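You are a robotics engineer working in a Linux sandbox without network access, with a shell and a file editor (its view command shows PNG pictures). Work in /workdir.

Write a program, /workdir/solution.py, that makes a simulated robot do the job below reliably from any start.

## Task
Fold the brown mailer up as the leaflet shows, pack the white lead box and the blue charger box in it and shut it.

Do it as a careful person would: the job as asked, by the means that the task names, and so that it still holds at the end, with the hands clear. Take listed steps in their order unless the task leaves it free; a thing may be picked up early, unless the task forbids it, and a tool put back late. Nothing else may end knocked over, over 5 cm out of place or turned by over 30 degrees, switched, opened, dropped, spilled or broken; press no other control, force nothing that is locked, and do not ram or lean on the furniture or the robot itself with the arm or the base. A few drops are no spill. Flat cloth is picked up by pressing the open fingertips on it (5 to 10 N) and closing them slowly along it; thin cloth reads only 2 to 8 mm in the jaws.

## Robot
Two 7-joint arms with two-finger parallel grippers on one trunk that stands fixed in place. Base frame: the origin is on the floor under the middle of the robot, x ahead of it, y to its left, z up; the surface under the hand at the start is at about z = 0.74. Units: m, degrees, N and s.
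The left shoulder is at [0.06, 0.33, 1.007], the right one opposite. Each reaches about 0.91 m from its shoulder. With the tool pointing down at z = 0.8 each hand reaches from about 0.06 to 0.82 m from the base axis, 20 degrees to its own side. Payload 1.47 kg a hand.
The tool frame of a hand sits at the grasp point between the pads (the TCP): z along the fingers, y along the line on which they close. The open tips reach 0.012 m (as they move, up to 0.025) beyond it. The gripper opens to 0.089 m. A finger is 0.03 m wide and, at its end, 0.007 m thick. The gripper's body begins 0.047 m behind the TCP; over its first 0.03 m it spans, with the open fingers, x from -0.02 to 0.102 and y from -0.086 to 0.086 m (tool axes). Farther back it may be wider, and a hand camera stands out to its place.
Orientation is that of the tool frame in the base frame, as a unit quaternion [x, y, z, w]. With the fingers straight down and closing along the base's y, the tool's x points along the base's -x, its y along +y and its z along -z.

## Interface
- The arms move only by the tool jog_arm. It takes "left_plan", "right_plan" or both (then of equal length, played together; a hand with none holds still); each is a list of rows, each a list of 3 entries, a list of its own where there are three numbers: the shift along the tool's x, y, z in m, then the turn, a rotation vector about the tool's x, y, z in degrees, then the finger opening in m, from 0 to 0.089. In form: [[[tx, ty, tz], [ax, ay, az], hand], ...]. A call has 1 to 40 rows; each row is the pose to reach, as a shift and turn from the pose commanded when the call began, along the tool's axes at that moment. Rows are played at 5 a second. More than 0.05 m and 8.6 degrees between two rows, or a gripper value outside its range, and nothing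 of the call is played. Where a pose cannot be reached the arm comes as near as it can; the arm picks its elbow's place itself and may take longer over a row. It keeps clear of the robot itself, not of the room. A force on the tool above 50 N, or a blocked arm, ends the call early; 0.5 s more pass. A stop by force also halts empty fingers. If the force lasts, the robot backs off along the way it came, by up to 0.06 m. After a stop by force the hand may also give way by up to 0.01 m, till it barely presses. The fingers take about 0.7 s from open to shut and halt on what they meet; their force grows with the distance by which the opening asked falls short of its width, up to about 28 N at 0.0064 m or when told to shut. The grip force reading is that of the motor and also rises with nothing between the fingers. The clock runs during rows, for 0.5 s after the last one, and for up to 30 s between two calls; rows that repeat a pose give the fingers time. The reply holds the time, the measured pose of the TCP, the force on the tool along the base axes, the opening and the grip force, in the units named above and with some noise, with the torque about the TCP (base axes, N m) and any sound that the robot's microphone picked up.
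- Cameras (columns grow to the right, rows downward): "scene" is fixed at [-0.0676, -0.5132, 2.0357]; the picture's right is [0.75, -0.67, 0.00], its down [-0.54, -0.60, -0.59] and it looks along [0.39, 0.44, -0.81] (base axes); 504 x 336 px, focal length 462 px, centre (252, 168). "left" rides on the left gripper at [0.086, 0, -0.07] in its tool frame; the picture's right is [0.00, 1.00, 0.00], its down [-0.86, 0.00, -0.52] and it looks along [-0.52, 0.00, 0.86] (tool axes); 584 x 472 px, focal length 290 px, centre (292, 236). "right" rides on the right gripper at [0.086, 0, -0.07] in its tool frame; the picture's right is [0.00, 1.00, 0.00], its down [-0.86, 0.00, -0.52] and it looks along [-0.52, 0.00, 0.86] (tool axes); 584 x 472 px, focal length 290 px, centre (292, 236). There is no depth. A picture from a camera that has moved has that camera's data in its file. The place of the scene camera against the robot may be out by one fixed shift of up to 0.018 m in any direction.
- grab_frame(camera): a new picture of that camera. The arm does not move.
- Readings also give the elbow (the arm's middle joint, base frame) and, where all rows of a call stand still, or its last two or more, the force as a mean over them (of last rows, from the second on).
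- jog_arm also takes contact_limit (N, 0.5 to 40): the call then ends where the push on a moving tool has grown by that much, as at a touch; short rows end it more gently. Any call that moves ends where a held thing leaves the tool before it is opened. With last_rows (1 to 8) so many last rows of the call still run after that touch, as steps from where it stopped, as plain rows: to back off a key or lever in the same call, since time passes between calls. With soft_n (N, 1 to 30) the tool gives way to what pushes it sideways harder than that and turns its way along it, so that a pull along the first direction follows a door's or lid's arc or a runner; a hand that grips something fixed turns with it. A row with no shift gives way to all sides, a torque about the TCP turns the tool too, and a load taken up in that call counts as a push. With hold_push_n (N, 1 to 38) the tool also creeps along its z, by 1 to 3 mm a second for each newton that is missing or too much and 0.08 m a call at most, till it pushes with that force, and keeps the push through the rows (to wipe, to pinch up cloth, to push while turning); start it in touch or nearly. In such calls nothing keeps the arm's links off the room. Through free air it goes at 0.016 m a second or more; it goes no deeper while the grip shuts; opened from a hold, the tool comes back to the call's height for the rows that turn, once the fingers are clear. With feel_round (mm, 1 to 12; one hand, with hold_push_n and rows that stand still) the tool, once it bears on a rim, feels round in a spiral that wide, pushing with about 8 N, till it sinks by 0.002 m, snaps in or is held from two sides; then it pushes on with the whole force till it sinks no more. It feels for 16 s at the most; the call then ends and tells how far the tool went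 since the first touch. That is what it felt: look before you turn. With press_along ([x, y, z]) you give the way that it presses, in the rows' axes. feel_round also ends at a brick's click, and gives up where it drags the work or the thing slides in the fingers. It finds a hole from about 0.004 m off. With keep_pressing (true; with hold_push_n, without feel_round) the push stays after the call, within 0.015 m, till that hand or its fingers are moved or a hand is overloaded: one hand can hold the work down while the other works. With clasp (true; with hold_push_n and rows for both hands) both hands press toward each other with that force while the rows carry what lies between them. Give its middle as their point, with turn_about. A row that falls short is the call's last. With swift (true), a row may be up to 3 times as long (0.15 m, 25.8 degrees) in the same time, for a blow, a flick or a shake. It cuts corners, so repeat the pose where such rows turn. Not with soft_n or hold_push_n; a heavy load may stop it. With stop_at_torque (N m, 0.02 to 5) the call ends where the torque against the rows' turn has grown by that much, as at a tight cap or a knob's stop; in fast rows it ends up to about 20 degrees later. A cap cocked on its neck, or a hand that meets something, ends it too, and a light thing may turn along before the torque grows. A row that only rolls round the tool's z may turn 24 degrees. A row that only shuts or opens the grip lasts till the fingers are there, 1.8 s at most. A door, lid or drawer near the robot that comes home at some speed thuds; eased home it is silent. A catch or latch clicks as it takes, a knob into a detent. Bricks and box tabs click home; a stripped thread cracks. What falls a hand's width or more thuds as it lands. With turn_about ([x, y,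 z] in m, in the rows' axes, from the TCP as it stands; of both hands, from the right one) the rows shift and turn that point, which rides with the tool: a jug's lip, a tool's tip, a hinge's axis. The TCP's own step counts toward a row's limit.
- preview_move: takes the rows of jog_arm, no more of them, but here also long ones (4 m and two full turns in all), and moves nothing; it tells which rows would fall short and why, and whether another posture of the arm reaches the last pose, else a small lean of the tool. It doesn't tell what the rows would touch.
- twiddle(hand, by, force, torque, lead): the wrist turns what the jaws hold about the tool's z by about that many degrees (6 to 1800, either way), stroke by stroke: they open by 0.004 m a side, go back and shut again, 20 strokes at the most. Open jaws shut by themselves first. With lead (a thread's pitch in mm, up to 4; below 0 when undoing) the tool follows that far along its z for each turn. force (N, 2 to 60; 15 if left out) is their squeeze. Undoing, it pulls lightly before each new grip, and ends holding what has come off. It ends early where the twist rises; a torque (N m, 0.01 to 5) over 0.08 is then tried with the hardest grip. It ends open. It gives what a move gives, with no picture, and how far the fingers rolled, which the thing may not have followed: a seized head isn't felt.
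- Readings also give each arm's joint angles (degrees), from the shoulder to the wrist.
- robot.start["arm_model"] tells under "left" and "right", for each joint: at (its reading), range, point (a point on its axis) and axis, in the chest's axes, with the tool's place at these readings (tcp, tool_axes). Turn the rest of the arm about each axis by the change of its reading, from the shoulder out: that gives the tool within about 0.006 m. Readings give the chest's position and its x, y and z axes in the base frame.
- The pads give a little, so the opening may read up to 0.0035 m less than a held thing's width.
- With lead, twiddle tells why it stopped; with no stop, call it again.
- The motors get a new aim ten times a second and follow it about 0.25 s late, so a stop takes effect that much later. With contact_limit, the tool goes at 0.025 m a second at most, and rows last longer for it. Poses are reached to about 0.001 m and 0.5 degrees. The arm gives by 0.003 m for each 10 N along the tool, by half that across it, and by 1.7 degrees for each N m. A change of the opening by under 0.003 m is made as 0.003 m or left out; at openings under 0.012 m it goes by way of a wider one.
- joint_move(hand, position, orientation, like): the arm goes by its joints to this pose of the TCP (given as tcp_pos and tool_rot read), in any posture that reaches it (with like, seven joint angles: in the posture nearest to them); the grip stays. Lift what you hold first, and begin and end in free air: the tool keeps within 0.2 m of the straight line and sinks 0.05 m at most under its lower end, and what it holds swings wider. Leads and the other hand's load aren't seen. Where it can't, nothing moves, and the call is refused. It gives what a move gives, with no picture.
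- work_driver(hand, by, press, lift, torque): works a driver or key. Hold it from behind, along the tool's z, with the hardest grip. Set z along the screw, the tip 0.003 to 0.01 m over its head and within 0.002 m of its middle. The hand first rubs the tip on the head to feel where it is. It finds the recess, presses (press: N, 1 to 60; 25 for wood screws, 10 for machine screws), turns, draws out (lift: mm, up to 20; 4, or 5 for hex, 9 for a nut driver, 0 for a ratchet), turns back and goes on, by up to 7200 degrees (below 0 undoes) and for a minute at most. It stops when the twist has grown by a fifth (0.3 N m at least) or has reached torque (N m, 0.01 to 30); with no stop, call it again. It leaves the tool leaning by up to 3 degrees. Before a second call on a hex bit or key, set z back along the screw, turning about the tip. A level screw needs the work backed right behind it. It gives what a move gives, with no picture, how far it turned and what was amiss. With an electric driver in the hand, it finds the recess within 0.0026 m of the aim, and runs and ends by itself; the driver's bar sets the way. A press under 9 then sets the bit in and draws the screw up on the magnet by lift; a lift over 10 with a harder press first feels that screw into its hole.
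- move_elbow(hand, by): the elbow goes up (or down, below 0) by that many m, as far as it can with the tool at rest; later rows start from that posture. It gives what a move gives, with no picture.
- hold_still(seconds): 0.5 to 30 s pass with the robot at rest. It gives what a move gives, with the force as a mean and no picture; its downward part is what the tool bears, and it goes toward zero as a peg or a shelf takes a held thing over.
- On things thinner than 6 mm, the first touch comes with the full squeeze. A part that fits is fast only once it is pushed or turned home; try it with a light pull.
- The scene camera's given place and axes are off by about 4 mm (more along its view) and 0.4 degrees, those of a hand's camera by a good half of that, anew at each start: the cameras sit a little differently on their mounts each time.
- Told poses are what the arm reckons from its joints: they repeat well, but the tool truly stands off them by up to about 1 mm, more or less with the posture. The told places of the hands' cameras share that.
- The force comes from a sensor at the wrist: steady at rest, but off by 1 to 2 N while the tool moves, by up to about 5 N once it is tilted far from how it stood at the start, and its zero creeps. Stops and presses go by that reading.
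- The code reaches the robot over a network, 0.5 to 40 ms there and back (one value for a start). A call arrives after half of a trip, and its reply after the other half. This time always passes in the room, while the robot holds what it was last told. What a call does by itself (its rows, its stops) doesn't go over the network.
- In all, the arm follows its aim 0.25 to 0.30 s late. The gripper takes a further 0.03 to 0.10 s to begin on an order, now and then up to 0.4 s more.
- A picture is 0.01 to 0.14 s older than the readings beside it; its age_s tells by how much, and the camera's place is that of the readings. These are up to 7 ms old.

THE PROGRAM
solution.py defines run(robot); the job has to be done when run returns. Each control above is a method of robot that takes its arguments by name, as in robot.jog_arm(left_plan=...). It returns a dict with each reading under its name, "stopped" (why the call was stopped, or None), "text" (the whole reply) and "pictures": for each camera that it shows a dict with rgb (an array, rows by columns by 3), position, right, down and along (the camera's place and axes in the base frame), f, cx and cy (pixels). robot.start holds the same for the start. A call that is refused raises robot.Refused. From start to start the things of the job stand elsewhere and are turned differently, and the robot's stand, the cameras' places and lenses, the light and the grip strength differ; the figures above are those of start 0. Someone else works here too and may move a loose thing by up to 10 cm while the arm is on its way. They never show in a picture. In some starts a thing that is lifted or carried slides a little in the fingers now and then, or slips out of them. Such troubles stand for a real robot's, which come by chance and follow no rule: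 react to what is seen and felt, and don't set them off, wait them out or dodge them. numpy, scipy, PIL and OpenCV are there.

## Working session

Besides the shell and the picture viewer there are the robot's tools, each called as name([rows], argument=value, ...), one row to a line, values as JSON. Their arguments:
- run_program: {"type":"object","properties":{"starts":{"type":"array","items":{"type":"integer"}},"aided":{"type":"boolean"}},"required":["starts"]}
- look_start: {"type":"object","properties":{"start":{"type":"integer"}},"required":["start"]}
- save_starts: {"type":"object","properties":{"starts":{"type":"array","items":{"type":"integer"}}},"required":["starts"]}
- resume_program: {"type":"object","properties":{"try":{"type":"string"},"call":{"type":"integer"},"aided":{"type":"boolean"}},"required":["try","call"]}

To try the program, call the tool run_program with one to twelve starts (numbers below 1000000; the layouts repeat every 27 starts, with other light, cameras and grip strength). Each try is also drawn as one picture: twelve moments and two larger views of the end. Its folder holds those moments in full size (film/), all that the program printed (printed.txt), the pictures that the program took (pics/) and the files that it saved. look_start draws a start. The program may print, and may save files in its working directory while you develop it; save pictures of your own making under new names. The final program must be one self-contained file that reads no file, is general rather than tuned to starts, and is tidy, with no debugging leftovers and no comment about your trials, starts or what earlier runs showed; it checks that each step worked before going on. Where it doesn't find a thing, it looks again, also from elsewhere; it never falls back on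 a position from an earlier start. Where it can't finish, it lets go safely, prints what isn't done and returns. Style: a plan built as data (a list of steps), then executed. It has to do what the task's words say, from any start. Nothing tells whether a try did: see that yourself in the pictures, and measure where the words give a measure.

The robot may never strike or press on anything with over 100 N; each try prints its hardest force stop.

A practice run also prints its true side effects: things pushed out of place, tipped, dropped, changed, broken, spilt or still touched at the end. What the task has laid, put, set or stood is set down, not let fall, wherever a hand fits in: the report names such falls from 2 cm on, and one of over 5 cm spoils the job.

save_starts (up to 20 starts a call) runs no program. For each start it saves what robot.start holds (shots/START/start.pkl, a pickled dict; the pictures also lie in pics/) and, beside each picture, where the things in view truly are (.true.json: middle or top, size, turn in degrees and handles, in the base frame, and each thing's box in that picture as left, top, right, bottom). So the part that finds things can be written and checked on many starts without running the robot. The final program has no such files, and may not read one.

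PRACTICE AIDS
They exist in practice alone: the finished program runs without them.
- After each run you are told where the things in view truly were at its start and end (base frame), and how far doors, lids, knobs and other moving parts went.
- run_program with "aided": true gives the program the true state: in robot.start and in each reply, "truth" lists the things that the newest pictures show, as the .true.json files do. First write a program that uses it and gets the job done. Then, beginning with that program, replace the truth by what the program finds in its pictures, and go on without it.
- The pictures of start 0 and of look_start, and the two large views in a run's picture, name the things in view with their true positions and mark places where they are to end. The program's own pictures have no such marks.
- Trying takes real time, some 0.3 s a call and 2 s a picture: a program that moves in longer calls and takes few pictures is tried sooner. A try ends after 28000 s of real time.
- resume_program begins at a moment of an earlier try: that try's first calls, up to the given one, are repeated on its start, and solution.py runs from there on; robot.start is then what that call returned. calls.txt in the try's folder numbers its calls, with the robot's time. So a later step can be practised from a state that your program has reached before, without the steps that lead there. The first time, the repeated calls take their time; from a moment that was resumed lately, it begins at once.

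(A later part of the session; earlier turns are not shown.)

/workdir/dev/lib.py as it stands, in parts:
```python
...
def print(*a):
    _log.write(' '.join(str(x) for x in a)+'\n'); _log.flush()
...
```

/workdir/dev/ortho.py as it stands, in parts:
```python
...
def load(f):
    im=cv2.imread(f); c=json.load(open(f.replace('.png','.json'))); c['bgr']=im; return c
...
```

```bash
cd /workdir; ls; ls dev; cat dev/geo.py; cat dev/lib.py; cat dev/ex.py; cat dev/L
```

```text
dev
pics
runs
shots
solution.py
start0
L
__pycache__
base.py
e1.py
e2.py
ex.py
geo.py
kin.py
lib.py
m.png
mont.py
ortho.py
p1.py
import numpy as np,cv2
from scipy.spatial.transform import Rotation as Rot
def unit(v):
    v=np.asarray(v,float); return v/np.linalg.norm(v)
def rot(axis,deg): return Rot.from_rotvec(unit(axis)*np.radians(deg)).as_matrix()
def frame(z,x=None,y=None):
    z=unit(z)
    if x is not None:
        x=np.asarray(x,float); x=unit(x-z*(x@z)); y=np.cross(z,x)
    else:
        y=np.asarray(y,float); y=unit(y-z*(y@z)); x=np.cross(y,z)
    return np.column_stack([x,y,z])
def sind(a): return np.sin(np.radians(a))
def cosd(a): return np.cos(np.radians(a))
def tiplen(o): return 0.012+np.sqrt(0.055**2-(o/2-0.009)**2)-0.04204
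def rect(a,b,c,d): return [(a,c),(b,c),(b,d),(a,d)]
PAN={'base':(None,None,None,rect(-98,98,-59,59)),
 'front':('base',(0,-59),(-1,0),rect(-95.3,95.3,-124,-59)),
 'back':('base',(0,59),(1,0),rect(-95.3,95.3,59,123.3)),
 'lid':('back',(0,123.3),(1,0),rect(-88,88,123.3,238.5)),
 'tuck':('lid',(0,238.5),(1,0),[(-83,238.5),(83,238.5),(83,276),(77,290),(62,297),(-62,297),(-77,290),(-83,276)])}
for n,g in (('L',-1),('R',1)):
    m=lambda P:[(g*a,b) for a,b in P]
    PAN['fear'+n]=('front',(g*95.3,0),(0,-g),m([(95.3,-62),(147,-62),(151,-66),(151,-107),(128,-121.5),(95.3,-121.5)]))
    PAN['bear'+n]=('back',(g*95.3,0),(0,-g),m([(95.3,62),(147,62),(151,66),(151,107),(128,121),(95.3,121)]))
    PAN['outer'+n]=('base',(g*98,0),(0,-g),m(rect(98,163.5,-61,61)))
    PAN['top'+n]=('outer'+n,(g*163.5,0),(0,-g),m(rect(163.5,170.5,-57,57)))
    PAN['inner'+n]=('top'+n,(g*170.5,0),(0,-g),m([(170.5,-57),(235,-54),(235,54),(170.5,57)]))
    PAN['wing'+n]=('lid',(g*87.5,0),(0,-g),m([(87.5,125),(100,127),(120,140),(135,158),(145,174),(145,212),(87.5,232)]))
def poses(ang):
    T={}
    for k,(par,piv,ax,poly) in PAN.items():
        if par is None: T[k]=(np.eye(3),np.array([0,0,1.5])); continue
        R,t=T[par]; r=rot([*ax,0],ang.get(k,0)); p=np.array([*piv,0.])
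        T[k]=(R@r,t+R@(p-r@p))
    return T
def pt(ang,k,u,v,w=0):
    R,t=poses(ang)[k]; return R@[u,v,w]+t
def boxpts(lo,hi,d=5):
    g=[np.linspace(a,b,max(2,int(np.ceil((b-a)/d))+1)) for a,b in zip(lo,hi)]
    P=np.stack(np.meshgrid(*g,indexing='ij'),-1); m=np.ones(P.shape[:3],bool); m[1:-1,1:-1,1:-1]=False
    return P[m]
_c={}
def grip(o):
    """points (mm) in tool axes from the middle of the tips; label 0 tip,1 finger,2 rest"""
    o=round(o)
    if o in _c: return _c[o]
    tl=tiplen(o/1000)*1000; h=o/2; A=[];L=[]
    def add(P,l,sym=False):
        A.append(P);L.append(np.full(len(P),l))
        if sym: add(P*[1,-1,1],l)
    add(boxpts((-15,h,-12),(15,h+6,0),3),0,1); add(boxpts((-15,h,-42),(15,h+12.5,-12),4),1,1)
    def bar(a,b,r,xw):
        for t in np.linspace(0,1,9):
            c=np.array(a)*(1-t)+np.array(b)*t; add(boxpts((-xw,c[0]-r,c[1]-r),(xw,c[0]+r,c[1]+r),8),2,1)
    bar((h+9,-44),(h+22,-58),4.5,13); bar((h+9,-46),(20,-76-tl),4,15)
    k=np.interp(o,[0,45,89],[46,68,82]),np.interp(o,[0,45,89],[-38,-48,-66])-tl
    bar((h+24,-59),k,4,8); bar(k,(35,-91-tl),4,8)
    th=np.linspace(0,2*np.pi,40,endpoint=False); sq=lambda c:np.sign(c)*abs(c)**.5
    for z in np.arange(-43,-151,-6):
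        f=(-43-z)/107; e=.5+.4*f
        add(np.c_[(25+12*f)*np.sign(np.cos(th))*abs(np.cos(th))**e,(50-8*f)*np.sign(np.sin(th))*abs(np.sin(th))**e,th*0+z-tl],2)
    add(boxpts((-22,-46,-44-tl),(22,46,-43-tl),7),2)
    for z in np.arange(-156,-290,-10): add(np.c_[40*np.cos(th),40*np.sin(th),th*0+z-tl],2)
    add(boxpts((-57,-17,-116-tl),(-33,17,-78-tl),8),2)
    add(boxpts((-12,-14,-12),(12,14,12),6)@rot([0,1,0],-31).T+[92,0,-80-tl],2)
    add(np.linspace([37,0,-120-tl],[85,0,-88-tl],10),2)
    _c[o]=(np.vstack(A),np.concatenate(L)); return _c[o]
def polydist(P2,poly):
    a=np.array(poly,float); b=np.roll(a,-1,0); d=b-a
    r=P2[:,None]-a; t=np.clip((r*d).sum(-1)/(d*d).sum(-1),0,1)
    D=np.linalg.norm(r-t[...,None]*d,axis=-1).min(1); c=d[:,0]*r[...,1]-d[:,1]*r[...,0]
    return np.where((c>=0).all(1)|(c<=0).all(1),0,D)
def clear(ang,tip,R,o,minlab=0,skip=(),table=True):
    G,L=grip(o); P=G[L>=minlab]@R.T+tip; out={}
    for k,(Rk,t) in poses(ang).items():
        if k in skip: continue
        Q=(P-t)@Rk; near=abs(Q[:,2])<40
        if near.any(): Q=Q[near]; out[k]=float(np.hypot(polydist(Q[:,:2],PAN[k][3]),Q[:,2]).min()-1.5)
    if table: out['table']=float(P[:,2].min())
    return out
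def worst(d,n=2): return [(k,round(v,1)) for k,v in sorted(d.items(),key=lambda a:a[1])[:n]]
def hh(a,b):
    from scipy.spatial import cKDTree
    P=grip(a[2])[0]@a[1].T+a[0]; Q=grip(b[2])[0]@b[1].T+b[0]
    return float(cKDTree(P).query(Q)[0].min())
def draw(ang,hands,views=((0,90),(0,0),(90,0)),S=420,k=.8):
    ims=[]
    for az,el in views:
        V=rot([1,0,0],-(90-el))@rot([0,0,1],-az); im=np.full((S,S,3),255,'u1')
        pr=lambda P:((P-[0,20,90])@V.T*[k,-k,1])[:,:2]+S/2
        for n,(R,t) in poses(ang).items():
            P=np.c_[PAN[n][3],np.zeros(len(PAN[n][3]))]@R.T+t; cv2.polylines(im,[pr(P).astype('i4')],1,(0,100,160),1)
        for (tip,R,o),c in zip(hands,((200,0,0),(0,140,0))):
            for x,y in pr(grip(o)[0]@R.T+tip).astype(int):
                if 0<=x<S and 0<=y<S: im[y,x]=c
        ims.append(im)
    return np.hstack(ims)
def tool(az,lean,camaz):
    """body leans by 'lean' toward azimuth az (deg from +u), camera toward azimuth camaz"""
    R=frame([0,0,-1],x=[cosd(camaz),sind(camaz),0]); return rot([-sind(az),cosd(az),0],lean)@R
def low(R,o):
    G,L=grip(o); return (G[L<2]@R.T)[:,2].min()
import numpy as np, cv2, os, json, pickle
from scipy.spatial.transform import Rotation as Rot
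from geo import *
np.set_printoptions(precision=1,suppress=True,linewidth=200)
H=('left','right'); SG={'left':-1,'right':1}; OTHER={'left':'right','right':'left'}
_log=open('log.txt','a')
def print(*a):
    _log.write(' '.join(str(x) for x in a)+'\n'); _log.flush()
SHORT={'front wall':'front','back wall':'back','lid':'lid','tuck flap':'tuck'}
for s_,n_ in (('left','L'),('right','R')):
    for a_,b_ in (('front ear','fear'),('back ear','bear'),('outer wall','outer'),('wall top','top'),('inner wall','inner'),('lid wing','wing')): SHORT[s_+' '+a_]=b_+n_
# a grip pose: [u,v,z (mm, middle of the tips), lean toward u, lean toward v, camera azimuth, opening mm]
def Rof(q):
    return tool(np.degrees(np.arctan2(q[4],q[3])),np.hypot(q[3],q[4]),q[5])
def at(h,p,out=0,back=0,cam=270,o=0,off=(0,0,0),mirror=True):
    """pose given for the right side and mirrored for the left; off: tool point put at p"""
    q=np.array([*p,out,back,cam,o],float); q[:3]-=Rof(q)@np.asarray(off,float)
    if h=='left': q[0]*=-1; q[3]*=-1; q[5]=540-q[5]
    return q
class Arms:
    def __init__(s,robot):
        s.r=robot; s.last=robot.start; s.p={}; s.R={}; s.o={}; s.ang={}
        for h in H:
            s.sync(h); o=robot.start[h+'_opening']*1000; s.o[h]=0 if o<2 else min(89,o)
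        s.setframe([0,0],-90)
    def sync(s,h):
        s.p[h]=np.array(s.last[h+'_tcp_pos']); s.R[h]=Rot.from_quat(s.last[h+'_tool_rot']).as_matrix()
    def setframe(s,c,yaw,z=0.74):
        s.O=np.array([c[0],c[1],z]); s.M=rot([0,0,1],yaw); s.yaw=yaw
    def q(s,h,meas=False):
        p,R,o=s.p[h],s.R[h],s.o[h]
        if meas: p=np.array(s.last[h+'_tcp_pos']); R=Rot.from_quat(s.last[h+'_tool_rot']).as_matrix()
        tip=s.M.T@(p+R[:,2]*tiplen(o/1000)-s.O)*1000; Rm=s.M.T@R; up=-Rm[:,2]
        lean=np.degrees(np.arccos(np.clip(up[2],-1,1))); az=np.arctan2(up[1],up[0])
        x=rot([-np.sin(az),np.cos(az),0],-lean)@Rm[:,0]; cam=np.degrees(np.arctan2(x[1],x[0]))
        guess=(410+(s.last['left_joint angles'][6]) if h=='left' else 130-s.last['right_joint angles'][6])-(s.yaw+90)
        cam+=360*round((guess-cam)/360)
        return np.array([*tip,lean*np.cos(az),lean*np.sin(az),cam,o])
    def tcp(s,q):
        R=s.M@Rof(q); return s.O+s.M@q[:3]/1000-R[:,2]*tiplen(q[6]/1000),R
    def F(s,h): return s.M.T@s.last[h+'_contact_force']
    def go(s,h,*way,**kw): return s.play(**{h:list(way)},**kw)
    def play(s,left=None,right=None,step=35,astep=7.5,quiet=False,**kw):
        ways={h:w for h,w in (('left',left),('right',right)) if w is not None}
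        n=max(len(w) for w in ways.values())
        cur={h:s.q(h) for h in ways}; rows={h:[] for h in ways}
        for i in range(n):
            nxt={h:np.asarray(w[min(i,len(w)-1)],float) for h,w in ways.items()}; m=1
            for h in ways:
                d=nxt[h]-cur[h]; m=max(m,int(np.ceil(np.linalg.norm(d[:3])/step-1e-3)),int(np.ceil(np.linalg.norm(d[3:6])/astep-1e-3)))
            for h in ways: rows[h]+=[cur[h]+(nxt[h]-cur[h])*k/m for k in range(1,m+1)]
            cur=nxt
        N=len(next(iter(rows.values()))); s.stopped=False
        for a in range(0,N,40):
            args={}
            for h in rows:
                args[h+'_plan']=[[list(map(float,s.R[h].T@(p-s.p[h]))),list(map(float,Rot.from_matrix(s.R[h].T@R).as_rotvec(degrees=True))),float(np.clip(q[6]/1000,0,.089))] for q in rows[h][a:a+40] for p,R in [s.tcp(q)]]
            s.last=s.r.jog_arm(**args,**kw)
            for h in rows: q=rows[h][a:a+40][-1]; s.p[h],s.R[h]=s.tcp(q); s.o[h]=q[6]
            odd=[l for l in s.last['text'].split('\n') if not l.startswith(('left_','right_','time','chest','left joints','right joints','truth'))]
            msg=''
            for h in rows:
                msg+=f" {h[0]}{s.q(h,True)[:3]} e{s.q(h,True)[:3]-s.q(h)[:3]} F{s.F(h)} o{s.last[h+'_opening']*1000:.0f}"
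            for h in H:
                if h not in rows and np.linalg.norm(s.F(h))>2: msg+=f" |{h[0]} F{s.F(h).round()}"
            odd=[l[:170] for l in odd if 'changed by as much' not in l]
            if not quiet or odd: print('t%.0f'%s.last['time'],msg,'touch' if s.last['stopped'] else '',odd or '',s.state())
            short=any('reach' in l for l in odd)
            if s.last['stopped'] or short or 'hold_push_n' in kw:
                for h in rows: s.sync(h)
            if s.last['stopped'] or short:
                s.stopped=True
                if short: raise RuntimeError('short')
                break
        return s.last
    def things(s): return {t['name'].replace('brown mailer ',''):t for t in s.last.get('truth',[])}
    def state(s):
        T=s.things(); s.ang.update({SHORT[k]:t['now'] for k,t in T.items() if 'now' in t}); m=T.get('brown mailer')
        r=' '.join('%s=%.0f'%(SHORT[k],t['now']) for k,t in T.items() if 'now' in t and abs(t['now']-s.__dict__.setdefault('said',{}).get(k,0))>1.5)
        s.said.update({k:t['now'] for k,t in T.items() if 'now' in t and abs(t['now']-s.said.get(k,0))>1.5}) if T else 0
        if m:
            d=(s.M.T@(m['centre']-s.O)*1000)[:2].round(); dy=round((m['yaw']-s.yaw+180)%360-180)
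            if abs(d).max()>1 or dy or m['tilt']: r+=f" MOVED {d} {dy} tilt{m['tilt']}"
        return r
    def snap(s,*cams):
        for c in cams:
            r=s.r.grab_frame(camera=c); s.last={**s.last,'truth':r.get('truth',[])}; print('  snap',c,s.state())
        return r['pictures'][c]
    def reframe(s):
        m=s.things()['brown mailer']; s.setframe(m['centre'],m['yaw']); print('frame',m['centre'],m['yaw'])
    def home(s):
        D=frame([0,0,-1],x=[1,0,0])
        for h in sorted(H,key=lambda h:SG[h]*s.p[h][1]):
            p=[.42,-SG[h]*.33,1.0]
            s.last=s.r.joint_move(hand=h,position=p,orientation=list(map(float,Rot.from_matrix(D).as_quat())),like=[0,-15,0,125,0,60,0]); s.p[h],s.R[h]=np.array(p),D
    def down(s,h,q,lim=2.5):
        """lower the pose q (lowest point at z=0 of the table) until it touches; returns the height"""
        q=q.copy(); z=-low(Rof(q),q[6]); q[2]=z+10; s.go(h,q,quiet=True); q[2]=z-4
        s.go(h,q,contact_limit=lim,step=2,quiet=True); return s.q(h)[2]-z
    def press(s,h,n):
        s.go(h,*[s.q(h)]*8,hold_push_n=n,keep_pressing=True,press_along=list(s.R[h].T@[0,0,-1.]))
    def up(s,h,dz=60,**kw):
        q=s.q(h); q[2]+=dz; s.go(h,q,quiet=True,**kw)
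from lib import *
def drag(A,c1,yaw1,out,cam,o,f,n=15):
    A.reframe(); c0=A.O[:2].copy(); y0=A.yaw
    Q={h:at(h,(125,0,0),out=out,cam=cam,o=o) for h in H}
    A.play(**{h:[Q[h]+[0,0,30,0,0,0,0]] for h in H},quiet=True)
    Q={h:Q[h]+[0,0,3.2-low(Rof(Q[h]),o)-f,0,0,0,0] for h in H}
    A.play(**{h:[Q[h]]*3 for h in H})
    W={h:[] for h in H}; O,M=A.O,A.M; c1=np.array(c1)
    for t in np.linspace(0,1,n+1)[1:]:
        sh=M.T@np.r_[(c1-c0)*t,0]*1000; a=(yaw1-y0)*t; Rz=rot([0,0,1],a)
        for h in H: q=Q[h]; W[h].append(np.r_[Rz@q[:3]+sh,(Rz@[*q[3:5],0])[:2],q[5]+a,o])
    A.play(**W); A.setframe(c1,yaw1)
    A.play(**{h:[A.q(h)+[0,0,20,0,0,0,0]] for h in H})
def run(robot):
    A=Arms(robot); A.snap('scene')
    drag(A,(.43,0),-90,15,180,0,5)
    drag(A,(.49,.06),-80,0,180,0,5)
    drag(A,(.43,0),-90,0,180,60,5)
    drag(A,(.49,.06),-80,0,180,60,5,38)
    drag(A,(.43,0),-90,15,180,60,2,38)
#!/bin/bash
d=$(ls -dt /workdir/runs/*/ | head -1); echo $d; cat $d/log.txt
```

View /workdir/start0/pics/000_scene.png

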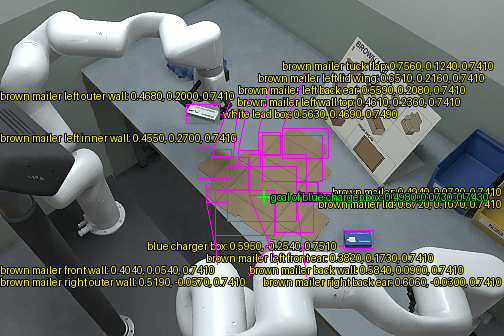

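```bash
cd /workdir; ls runs; ls runs/012_start0; cat runs/012_start0/calls.txt | head -12; cat dev/kin.py | head -60; cat dev/ortho.py; cat dev/mont.py; python3 -c "
import json
d=json.load(open('shots/0/pics/000_scene.true.json')) if __import__('os').path.exists('shots/0/pics/000_scene.true.json') else None
print(d)
"; ls shots/0 shots/0/pics; nproc; free -g
```

```text
002_start0
003_start0
004_start0
005_start0
006_start0
007_start0
008_start0
009_start0
010_start0
011_start0
012_start0
013_start0
calls.txt
film
film.png
log.txt
pics
printed.txt
solution.py
1 3.5 s joint_move
2 7.3 s joint_move
3 7.3 s grab_frame
4 10.8 s jog_arm
5 12.2 s jog_arm
6 13.8 s jog_arm
7 15.2 s jog_arm
8 16.8 s jog_arm
9 17.8 s jog_arm
10 21.4 s jog_arm
11 22.7 s jog_arm
12 27.1 s jog_arm
import numpy as np,pickle
from scipy.spatial.transform import Rotation as Rot
from scipy.optimize import least_squares
class Kin:
    def __init__(s,start,h):
        m=start['arm_model'][h]; s.q0=np.array(m['at']); s.rng=np.array(m['range']); s.pt=np.array(m['point']); s.ax=np.array(m['axis']); s.ax/=np.linalg.norm(s.ax,axis=1)[:,None]
        s.tcp=np.array(m['tcp']); s.R0=np.array(m['tool_axes']).T; s.c=np.array(start['chest position'])
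    def fk(s,q,all=False):
        R=np.eye(3); t=np.zeros(3); pts=[];axs=[]
        for i in range(7):
            pts.append(R@s.pt[i]+t+s.c); axs.append(R@s.ax[i])
            Ri=Rot.from_rotvec(s.ax[i]*np.radians(q[i]-s.q0[i])).as_matrix()
            t=t+R@(s.pt[i]-Ri@s.pt[i]); R=R@Ri
        if all: return R@s.tcp+t+s.c,R@s.R0,np.array(pts),np.array(axs)
        return R@s.tcp+t+s.c,R@s.R0
    def ik(s,p,R,q,n=60,w=0.0,qref=None):
        q=np.array(q,float)
        for _ in range(n):
            pp,RR,pts,axs=s.fk(q,True)
            e=np.r_[p-pp,0.3*Rot.from_matrix(R@RR.T).as_rotvec()]
            if np.linalg.norm(e)<1e-4 and _>5: break
            J=np.vstack([np.cross(axs,pp-pts).T,0.3*axs.T])
            Jp=J.T@np.linalg.inv(J@J.T+1e-4*np.eye(6))
            dq=Jp@e
            if qref is not None: dq+=(np.eye(7)-Jp@J)@np.radians(qref-q)*w
            dq*=min(1,0.3/max(1e-9,np.abs(dq).max()))
            q=np.clip(q+np.degrees(dq),s.rng[:,0]+2,s.rng[:,1]-2)
        return q,np.linalg.norm(e)
import cv2,json,numpy as np
def load(f):
    im=cv2.imread(f); c=json.load(open(f.replace('.png','.json'))); c['bgr']=im; return c
def proj(c,P):
    d=P-np.array(c['position']); z=d@np.array(c['along'])
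    return c['cx']+c['f']*(d@np.array(c['right']))/z, c['cy']+c['f']*(d@np.array(c['down']))/z
def ortho(c,ctr,yaw,z,ur=(-.26,.26),vr=(-.15,.32),s=3000):
    u=np.array([np.cos(np.radians(yaw)),np.sin(np.radians(yaw)),0]); v=np.cross([0,0,1],u)
    U,V=np.meshgrid(np.arange(ur[0],ur[1],1/s),np.arange(vr[1],vr[0],-1/s))
    P=np.array([ctr[0],ctr[1],z])+U[...,None]*u+V[...,None]*v
    x,y=proj(c,P)
    return cv2.remap(c['bgr'],x.astype('f4')-.5,y.astype('f4')-.5,cv2.INTER_CUBIC)
import sys,cv2,numpy as np
def mont(files,out,cols=3,scale=1.0):
    ims=[cv2.imread(f) if isinstance(f,str) else f for f in files]
    h=max(i.shape[0] for i in ims);w=max(i.shape[1] for i in ims)
    rows=(len(ims)+cols-1)//cols
    M=np.zeros((rows*h,cols*w,3),np.uint8)
    for k,i in enumerate(ims):
        M[(k//cols)*h:(k//cols)*h+i.shape[0],(k%cols)*w:(k%cols)*w+i.shape[1]]=i
    if scale!=1: M=cv2.resize(M,None,fx=scale,fy=scale,interpolation=cv2.INTER_AREA if scale<1 else cv2.INTER_CUBIC)
    cv2.imwrite(out,M)
if __name__=='__main__':
    mont(sys.argv[4:],sys.argv[1],int(sys.argv[2]),float(sys.argv[3]))
{'time_s': 0.0, 'things': [{'name': 'brown mailer', 'centre': [0.494, 0.072, 0.741], 'size': [0.196, 0.118, 0.003], 'yaw': -79.0, 'tilt': 0, 'foot_top_z': [0.74, 0.743], 'box': [227, 166, 296, 221]}, {'name': 'white lead box', 'centre': [0.563, 0.469, 0.749], 'size': [0.115, 0.044, 0.019], 'yaw': 119.0, 'tilt': 0, 'foot_top_z': [0.74, 0.759], 'box': [186, 104, 219, 123]}, {'name': 'brown mailer inside', 'top': [0.498, 0.073, 0.743], 'size': [0.152, 0.091], 'yaw': -79.0}, {'name': 'blue charger box', 'centre': [0.595, -0.254, 0.751], 'size': [0.08, 0.048, 0.022], 'yaw': 138.0, 'tilt': 0, 'foot_top_z': [0.74, 0.762], 'box': [343, 230, 373, 248]}, {'name': 'brown mailer left inner wall', 'centre':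 [0.455, 0.27, 0.741], 'handles': [[0.45, 0.294, 0.741]], 'moves': 'turns', 'axis': [0.98, 0.19, 0.0], 'pivot': [0.461, 0.239, 0.741], 'now': 0.0, 'shut_open': [90.0, 0.0], 'box': [197, 149, 231, 178]}, {'name': 'brown mailer left wall top', 'centre': [0.461, 0.236, 0.741], 'moves': 'turns', 'axis': [0.98, 0.19, 0.0], 'pivot': [0.462, 0.232, 0.741], 'now': 0.0, 'shut_open': [90.0, 0.0], 'box': [211, 156, 233, 179]}, {'name': 'brown mailer left outer wall', 'centre': [0.468, 0.2, 0.741], 'moves': 'turns', 'axis': [0.98, 0.19, 0.0], 'pivot': [0.475, 0.168, 0.741], 'now': -0.0, 'shut_open': [90.0, 0.0], 'box': [211, 157, 248, 189]}, {'name': 'brown mailer left back ear', 'centre': [0.559, 0.208, 0.741], 'handles': [[0.551, 0.228, 0.741]], 'moves': 'turns', 'axis': [0.98, 0.19, 0.0], 'pivot': [0.566, 0.183, 0.741], 'now': 0.0, 'shut_open': [90.0, 0.0], 'box': [238, 150, 260, 166]}, {'name': 'brown mailer left front ear', 'centre': [0.382, 0.173, 0.741], 'handles': [[0.382, 0.195, 0.741]], 'moves': 'turns', 'axis': [0.98, 0.19, 0.0], 'pivot': [0.385, 0.147, 0.741], 'now': -0.0, 'shut_open': [90.0, 0.0], 'box': [206, 183, 227, 202]}, {'name': 'brown mailer left lid wing', 'centre': [0.651, 0.216, 0.741], 'handles': [[0.658, 0.242, 0.741]], 'moves': 'turns', 'axis': [0.98, 0.19, 0.0], 'pivot': [0.653, 0.192, 0.741], 'now': 0.0, 'shut_open': [90.0, 0.0], 'box': [258, 132, 280, 155]}, {'name': 'brown mailer back wall', 'centre': [0.584, 0.09, 0.741], 'moves': 'turns', 'axis': [0.19, -0.98, 0.0], 'pivot': [0.552, 0.083, 0.741], 'now': -0.0, 'shut_open': [90.0, 0.0], 'box': [249, 154, 306, 195]}, {'name': 'brown mailer front wall', 'centre': [0.404, 0.054, 0.741], 'moves': 'turns', 'axis': [-0.19, 0.98, 0.0], 'pivot': [0.436, 0.061, 0.741], 'now': 0.0, 'shut_open': [90.0, 0.0], 'box':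 [215, 190, 274, 235]}, {'name': 'brown mailer lid', 'centre': [0.672, 0.107, 0.741], 'moves': 'turns', 'axis': [0.19, -0.98, 0.0], 'pivot': [0.615, 0.096, 0.741], 'now': -0.0, 'shut_open': [90.0, 0.0], 'box': [262, 135, 322, 181]}, {'name': 'brown mailer tuck flap', 'centre': [0.756, 0.124, 0.741], 'handles': [[0.777, 0.128, 0.741]], 'moves': 'turns', 'axis': [0.19, -0.98, 0.0], 'pivot': [0.728, 0.118, 0.741], 'now': -0.0, 'shut_open': [90.0, 0.0], 'box': [282, 128, 328, 158]}, {'name': 'brown mailer right back ear', 'centre': [0.606, -0.03, 0.741], 'handles': [[0.606, -0.051, 0.741]], 'moves': 'turns', 'axis': [-0.98, -0.19, 0.0], 'pivot': [0.602, -0.003, 0.741], 'now': 0.0, 'shut_open': [90.0, 0.0], 'box': [296, 182, 317, 202]}, {'name': 'brown mailer right outer wall', 'centre': [0.519, -0.057, 0.741], 'moves': 'turns', 'axis': [-0.98, -0.19, 0.0], 'pivot': [0.513, -0.024, 0.741], 'now': -0.0, 'shut_open': [90.0, 0.0], 'box': [275, 195, 313, 232]}]}
shots/0:
pics
start.pkl

shots/0/pics:
000_left.json
000_left.png
000_left.true.json
000_right.json
000_right.png
000_right.true.json
000_scene.json
000_scene.png
000_scene.true.json
2
               total        used        free      shared  buff/cache   available
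Mem:               3           0           3           0           0           3
Swap:              0           0           0
```

```bash
cd /workdir; ls pics | head -30; ls runs/002_start0/pics runs/003_start0/pics runs/004_start0/pics runs/005_start0/pics | head -80; cat runs/013_start0/log.txt | head -40; cat runs/010_start0/log.txt | head -60
```

```text
runs/002_start0/pics:
000_left.json
000_left.png
000_right.json
000_right.png
000_scene.json
000_scene.png
003_left.json
003_left.png
006_left.json
006_left.png
008_left.json
008_left.png
010_left.json
010_left.png
012_left.json
012_left.png
015_left.json
015_left.png
017_left.json
017_left.png
019_left.json
019_left.png
022_left.json
022_left.png

runs/003_start0/pics:
000_left.json
000_left.png
000_right.json
000_right.png
000_scene.json
000_scene.png
009_right.json
009_right.png
010_left.json
010_left.png
011_scene.json
011_scene.png

runs/004_start0/pics:
000_left.json
000_left.png
000_right.json
000_right.png
000_scene.json
000_scene.png
009_right.json
009_right.png
010_left.json
010_left.png
011_scene.json
011_scene.png

runs/005_start0/pics:
012_scene.json
012_scene.png
027_right.json
027_right.png
  snap scene  MOVED [-72. 494.] 11 tilt0
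frame [0.494, 0.072, 0.741] -79.0
t13  l[-125.    -0.5    6.5] e[ 0.  -0.5  4.4] F[-1.7 -3.  10. ] o0 r[125.    1.7   6.5] e[-0.   1.7  4.4] F[ 1.3 -2.4  8.6] o0   
t17  l[-65.5 -48.6   6.7] e[-1.2  4.2  4.6] F[-3.5  2.4  9.7] o0 r[179.8 -95.2   6.7] e[-1.4  5.2  4.6] F[-1.8  3.   7.2] o0    MOVED [ 50. -54.] -8 tilt0
t18  l[-124.9   -0.5   22.3] e[ 0.1 -0.5  0.2] F[-0.  -0.2 -0.2] o0 r[124.7   0.1  22.6] e[-0.3  0.1  0.5] F[ 0.1 -0.4  0.4] o0    MOVED [-12.  19.] 3 tilt0
frame [0.449, 0.012, 0.742] -87.0
t20  l[-124.4   -1.8    3.1] e[ 0.6 -1.8  4.9] F[-0.4  0.   0.9] o0 r[125.   -1.7   3.1] e[ 0.  -1.7  4.9] F[-0.  -0.3  0.8] o0 touch ['stops so far: 1, the hardest at 50 N', 'stopped in row 3 (right hand): the force on the tool passed its limit at 50 N (the readings are from after the stop); the commanded pose is now the measured one'] 
t23  l[-167.2   29.5    3. ] e[2.7 1.2 4.8] F[ 3.8 -2.6  9.2] o0 r[79.1 60.4  2.8] e[0.8 1.7 4.6] F[ 3.1 -3.9  9.5] o0  ['stops so far: 1, the hardest at 50 N']  MOVED [-39.  42.] 5 tilt0
t24  l[-126.1   -0.4   17.5] e[-1.1 -0.4 -0.7] F[-0.7 -0.1 -0.2] o0 r[125.4  -0.1  17.4] e[ 0.4 -0.1 -0.8] F[ 0.2 -0.2  0.1] o0  ['stops so far: 1, the hardest at 50 N']  MOVED [ 7. -2.] -2 tilt0
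frame [0.489, 0.053, 0.742] -82.0
t26  l[-125.3    0.3   30.3] e[-0.3  0.3  0.3] F[-0.  -0.1 -0.2] o60 r[125.3   0.8  29.9] e[ 0.3  0.8 -0.1] F[ 0.2 -0.   0.2] o60  ['stops so far: 1, the hardest at 50 N'] 
t27  l[-125.3    0.9    3.1] e[-0.3  0.9  4.9] F[-3.6 -2.5 11.1] o60 r[125.5   1.5   3.1] e[0.5 1.5 4.9] F[ 2.5 -3.5  9.6] o60  ['stops so far: 1, the hardest at 50 N'] 
t29  l[-117.2   -4.8    3.4] e[-37.7  43.6   5.2] F[-0.2  0.6  2. ] o59 r[132.6 -11.9   3.3] e[-35.4  71.3   5.1] F[-0.1  0.9  1.4] o59 touch ['stops so far: 1, the hardest at 50 N', 'stopped in row 4 (right hand): the held thing left the tool; the commanded pose is now the measured one']  MOVED [ 7. -6.] -1 tilt0
t30  l[-168.5   37.    23.1] e[-0.1 -0.9 -0.3] F[ 0.2  0.2 -0.3] o59 r[80.  65.3 23.2] e[ 0.  -0.4 -0.1] F[ 0.1 -0.  -0.2] o59  ['stops so far: 1, the hardest at 50 N']  MOVED [-45.  54.] 7 tilt0
frame [0.484, 0.045, 0.742] -83.0
t30  l[-124.9   -0.1   30.1] e[ 0.1 -0.1  0.1] F[ 0.1 -0.1  0. ] o59 r[125.3  -0.8  29.6] e[ 0.3 -0.8 -0.4] F[0.1 0.3 0.2] o59  ['stops so far: 1, the hardest at 50 N'] 
t32  l[-125.3    0.2    2.9] e[-0.3  0.2  4.7] F[-2.8 -3.2 12.5] o60 r[125.    1.2   2.3] e[0.  1.2 4.1] F[ 1.6 -2.   9.6] o60  ['stops so far: 1, the hardest at 50 N'] 
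t40  l[-134.7    3.     3.2] e[4.3 1.7 5. ] F[ 3.5 -0.2  8.7] o60 r[113.4  14.6   2.5] e[2.7 0.3 4.3] F[ 5.3 -4.4 12. ] o61  ['stops so far: 1, the hardest at 50 N']  MOVED [-8.  6.] 1 tilt0
t41  l[-125.2   -0.6   17.2] e[-0.2 -0.6 -1. ] F[-0.1  0.1 -0.1] o59 r[124.9  -0.8  17.1] e[-0.1 -0.8 -1.1] F[-0.  -0.1  0.1] o60 touch ['stops so far: 1, the hardest at 50 N', 'stopped in row 1 (right hand): the held thing left the tool; the commanded pose is now the measured one']  MOVED [ 5. -2.] -2 tilt0
frame [0.489, 0.055, 0.742] -82.0
t42  l[-125.     0.    30.1] e[-0.   0.   0.1] F[ 0.   0.1 -0.1] o59 r[124.4   0.3  31.2] e[-0.6  0.3  1.2] F[ 0.3 -0.6  0.3] o60  ['stops so far: 1, the hardest at 50 N'] 
t44  l[-124.9    0.2    7. ] e[0.1 0.2 1.9] F[-1.2 -0.8  4.9] o59 r[124.8   0.6   6.9] e[-0.2  0.6  1.8] F[ 1.2 -1.6  4.5] o60  ['stops so far: 1, the hardest at 50 N'] 
t52  l[-78.  -47.1   7.1] e[-0.5  1.6  2. ] F[-1.9  0.9  4.5] o59 r[169.2 -81.2   6.7] e[-0.8  2.3  1.6] F[-0.7  1.6  4.3] o60  ['stops so far: 1, the hardest at 50 N']  MOVED [ 39. -44.] -5 tilt0
t53  l[-125.1    0.1   24.9] e[-0.1  0.1 -0.2] F[-0.1  0.2  0.2] o59 r[125.   -0.3  24.3] e[-0.  -0.3 -0.8] F[ 0.4 -0.3  0.4] o60  ['stops so far: 1, the hardest at 50 N']  MOVED [-9. 20.] 3 tilt0
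t36  l tip[14.3  9.4 10. ] e[ 0.4  3.  -0.4] F[-3.8 -3.9 31. ] o73.7  
   TRUTH [0.495, 0.068, 0.741] -79.0 0 {}
t37  r tip[  26.5 -142.2    5.4] e[ 0.5 -0.2  0. ] F[ 0.2 -0.5  0.3] o0.0 | l [14.4  9.2  9.9] F[-3.6 -3.5 31.1]  
cmd 0 ang 0.0 tip [  26.3 -128.     5.1] F [  3.4 -16.7   8.7] T -8.70 N 16.7 [0.496, 0.068, 0.741] L [-3.7 -3.4 30.2]
cmd 5 ang 1.7 tip [  26.7 -124.9    7.2] F [ 1.7 -9.4  0.1] T 0.18 N 9.4 [0.499, 0.069, 0.741] L [-3.4 -2.2 31.1]
cmd 10 ang 4.8 tip [  27.  -124.6   10.6] F [ 2.5 -9.5 -0.5] T 1.29 N 9.4 [0.499, 0.069, 0.741] L [-3.4 -2.1 31.1]
cmd 15 ang 8.7 tip [  26.7 -124.    15. ] F [  1.3 -10.1  -0.6] T 2.13 N 9.9 [0.499, 0.069, 0.741] L [-3.2 -2.3 31. ]
cmd 20 ang 12.3 tip [  26.9 -123.3   19. ] F [  2.7 -10.8  -1.1] T 3.38 N 10.3 [0.499, 0.069, 0.741] L [-3.4 -2.2 31. ]
cmd 25 ang 16.1 tip [  26.8 -121.8   23. ] F [  1.8 -11.3  -0.8] T 3.91 N 10.7 [0.499, 0.069, 0.741] L [-3.3 -2.3 30.9]
cmd 30 ang 20.6 tip [  26.7 -119.2   27.5] F [  2.7 -11.1   0. ] T 3.91 N 10.4 [0.499, 0.069, 0.741] L [-3.5 -2.2 31.1]
cmd 35 ang 25.6 tip [  26.7 -117.    32.5] F [  2.1 -11.9   1.2] T 4.07 N 11.3 [0.499, 0.069, 0.741] L [-3.2 -2.  31. ]
cmd 40 ang 29.2 tip [  26.5 -114.7   35.9] F [  3.  -13.    2.9] T 3.81 N 12.8 [0.499, 0.069, 0.741] L [-3.2 -2.1 30.8]
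cmd 45 ang 33.0 tip [  26.1 -110.    40.4] F [  2.3 -12.3   3.7] T 3.58 N 12.3 [0.501, 0.069, 0.741] L [-2.6 -0.4 30.5]
cmd 50 ang 36.9 tip [  26.1 -107.6   43.9] F [  2.6 -12.8   5.1] T 3.63 N 13.3 [0.501, 0.069, 0.741] L [-2.5 -0.6 30.4]
cmd None ang 13.2 tip [  27.1 -137.    55. ] F [0.2 0.1 0.2] T -0.21 N -0.0 [0.501, 0.069, 0.741] L [-2.8 -0.9 30.9]
cmd None ang 13.2 tip [  26.3 -137.1    8.3] F [0.1 0.3 0.3] T -0.36 N -0.2 [0.501, 0.069, 0.741] L [-2.8 -1.2 30.9]
   TRUTH [0.501, 0.069, 0.741] -78.0 0 {'front wall': 13}
```

View /workdir/runs/012_start0/film.png

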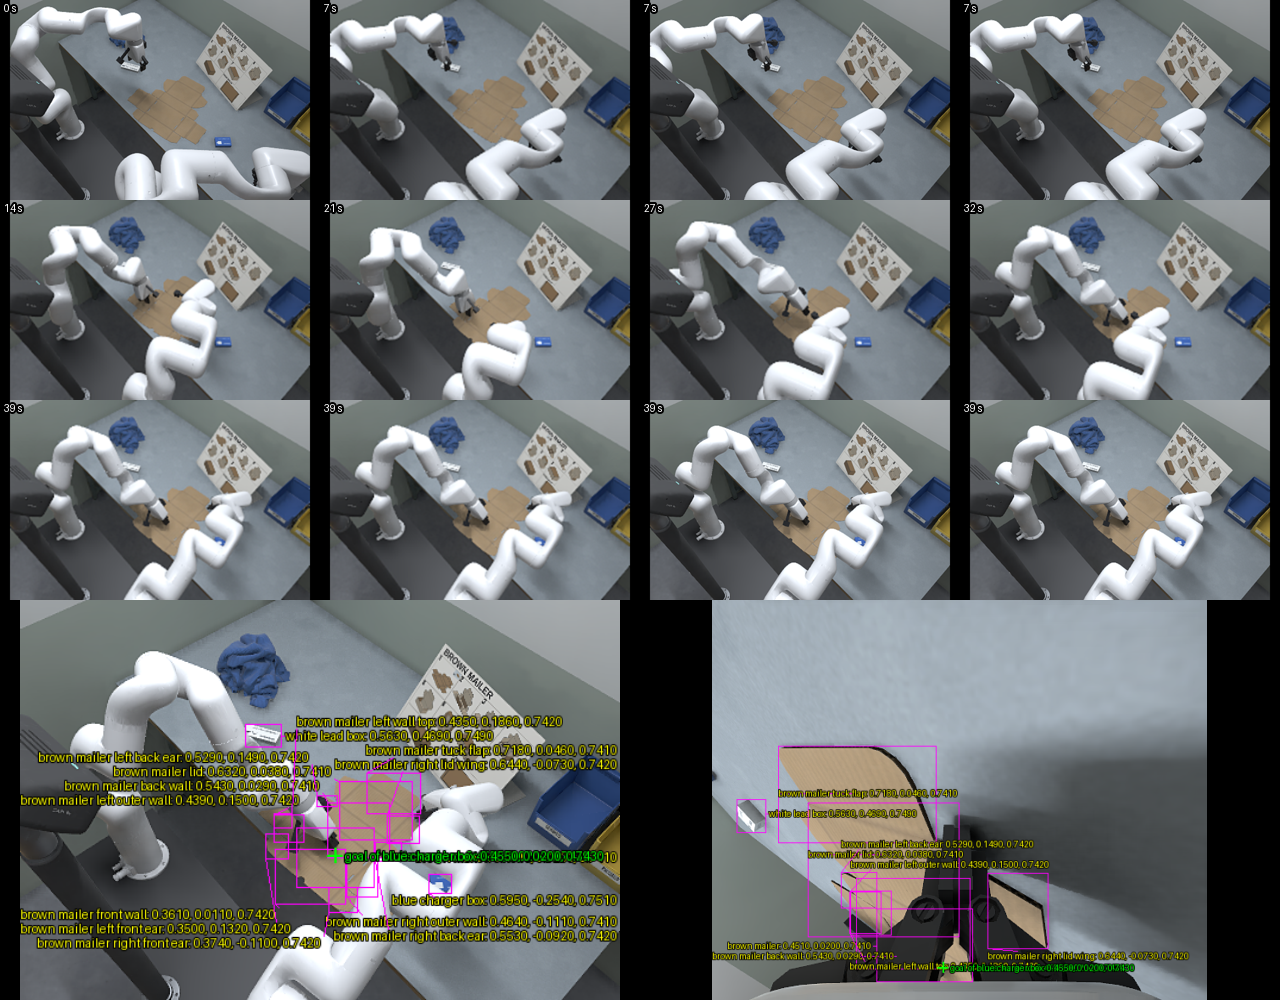

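```bash
cd /workdir; python3 dev/mont.py dev/m.png 3 0.7 runs/002_start0/pics/0{03,06,08,10,12,15,17,19,22}_left.png; cat runs/012_start0/log.txt | tail -20; cat dev/e2.py | head -50
```

```text
left_tool_rot: [-0.048, 0.96, -0.259, 0.099]
left_contact_force: [-7.8, 8.0, 29.7]
left_still pressing with: 30
left_torque: [-0.15, 0.53, -0.21]
left_opening: 0.0
left_finger_force: 22.9
left_joint angles: [164.0, -31.1, -137.7, 143.2, -18.2, -10.2, -138.0]
left_elbow: [0.2471, 0.3471, 1.2379]
right_tcp_pos: [0.7056, -0.0715, 0.7649]
right_tool_rot: [0.951, -0.071, -0.054, -0.295]
right_contact_force: [-0.6, -0.4, 0.8]
right_torque: [-0.03, -0.09, -0.06]
right_opening: 0.0
right_finger_force: 20.7
right_joint angles: [8.9, 58.5, 5.9, 67.5, 36.5, 56.3, -0.9]
right_elbow: [0.333, -0.2821, 1.1162]
right joints allow a turn about the tool's z of: [180.0, -200.0]
chest position: [-0.0007, 0.0002, 1.0071]
chest axes: [[1.0, 0.0, 0.0006], [0.0, 1.0, -0.0002], [-0.0006, 0.0002, 1.0]]
stopped in row 7 (right hand): the force on the tool changed by as much as was asked; the commanded pose now lies on the row's line, as far along as the tool got
def run(robot):
    A=Arms(robot)
    A.home()
    TC=np.column_stack([[0,1,0],[-.857,0,-.516],[-.516,0,.857]]); u,_,vt=np.linalg.svd(TC); TC=u@vt
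    al=unit([0,1,-.15]); right=unit(np.cross([0,0,1.0],al)); C=np.column_stack([right,np.cross(al,right),al]); R=C@TC.T
    A.play(right=[(np.array([.45,-.2,1.05])-R@[.086,0,-.07],R,.089)])
    out=[]
    for x,o in (([0,1,0],0),([0,1,0],.089),([1,0,0],0)):
        A.play(left=[([.45,.13,.93],frame([0,0,-1],x=x),o)]*4)
        r=robot.grab_frame(camera='right'); out.append((r['pictures']['right'],A.last['left_tcp_pos'],A.last['left_tool_rot']))
    pickle.dump(out,open('g.pkl','wb'))
    # support function on the table
    A.play(right=[([.42,-.4,1.0],frame([0,0,-1],x=[1,0,0]),0)])
    A.setframe([.45,.45],-90)
    for o,tilts in ((0,(0,30,50,65,75)),):
        for t in tilts:
            R=rot([0,1,0],-t)@frame([0,0,-1],x=[0,1,0])
            A.play(left=[A.pose([.09,0,.1],R,o),A.pose([.09,0,.04],R,o)],quiet=True)
            A.play(left=[A.pose([.09,0,-.005],R,o)],contact_limit=2,step=.003,quiet=True); print(o,t,A.tip('left')*1000)
            A.play(left=[A.pose([.09,0,.1],R,o)],quiet=True)
```

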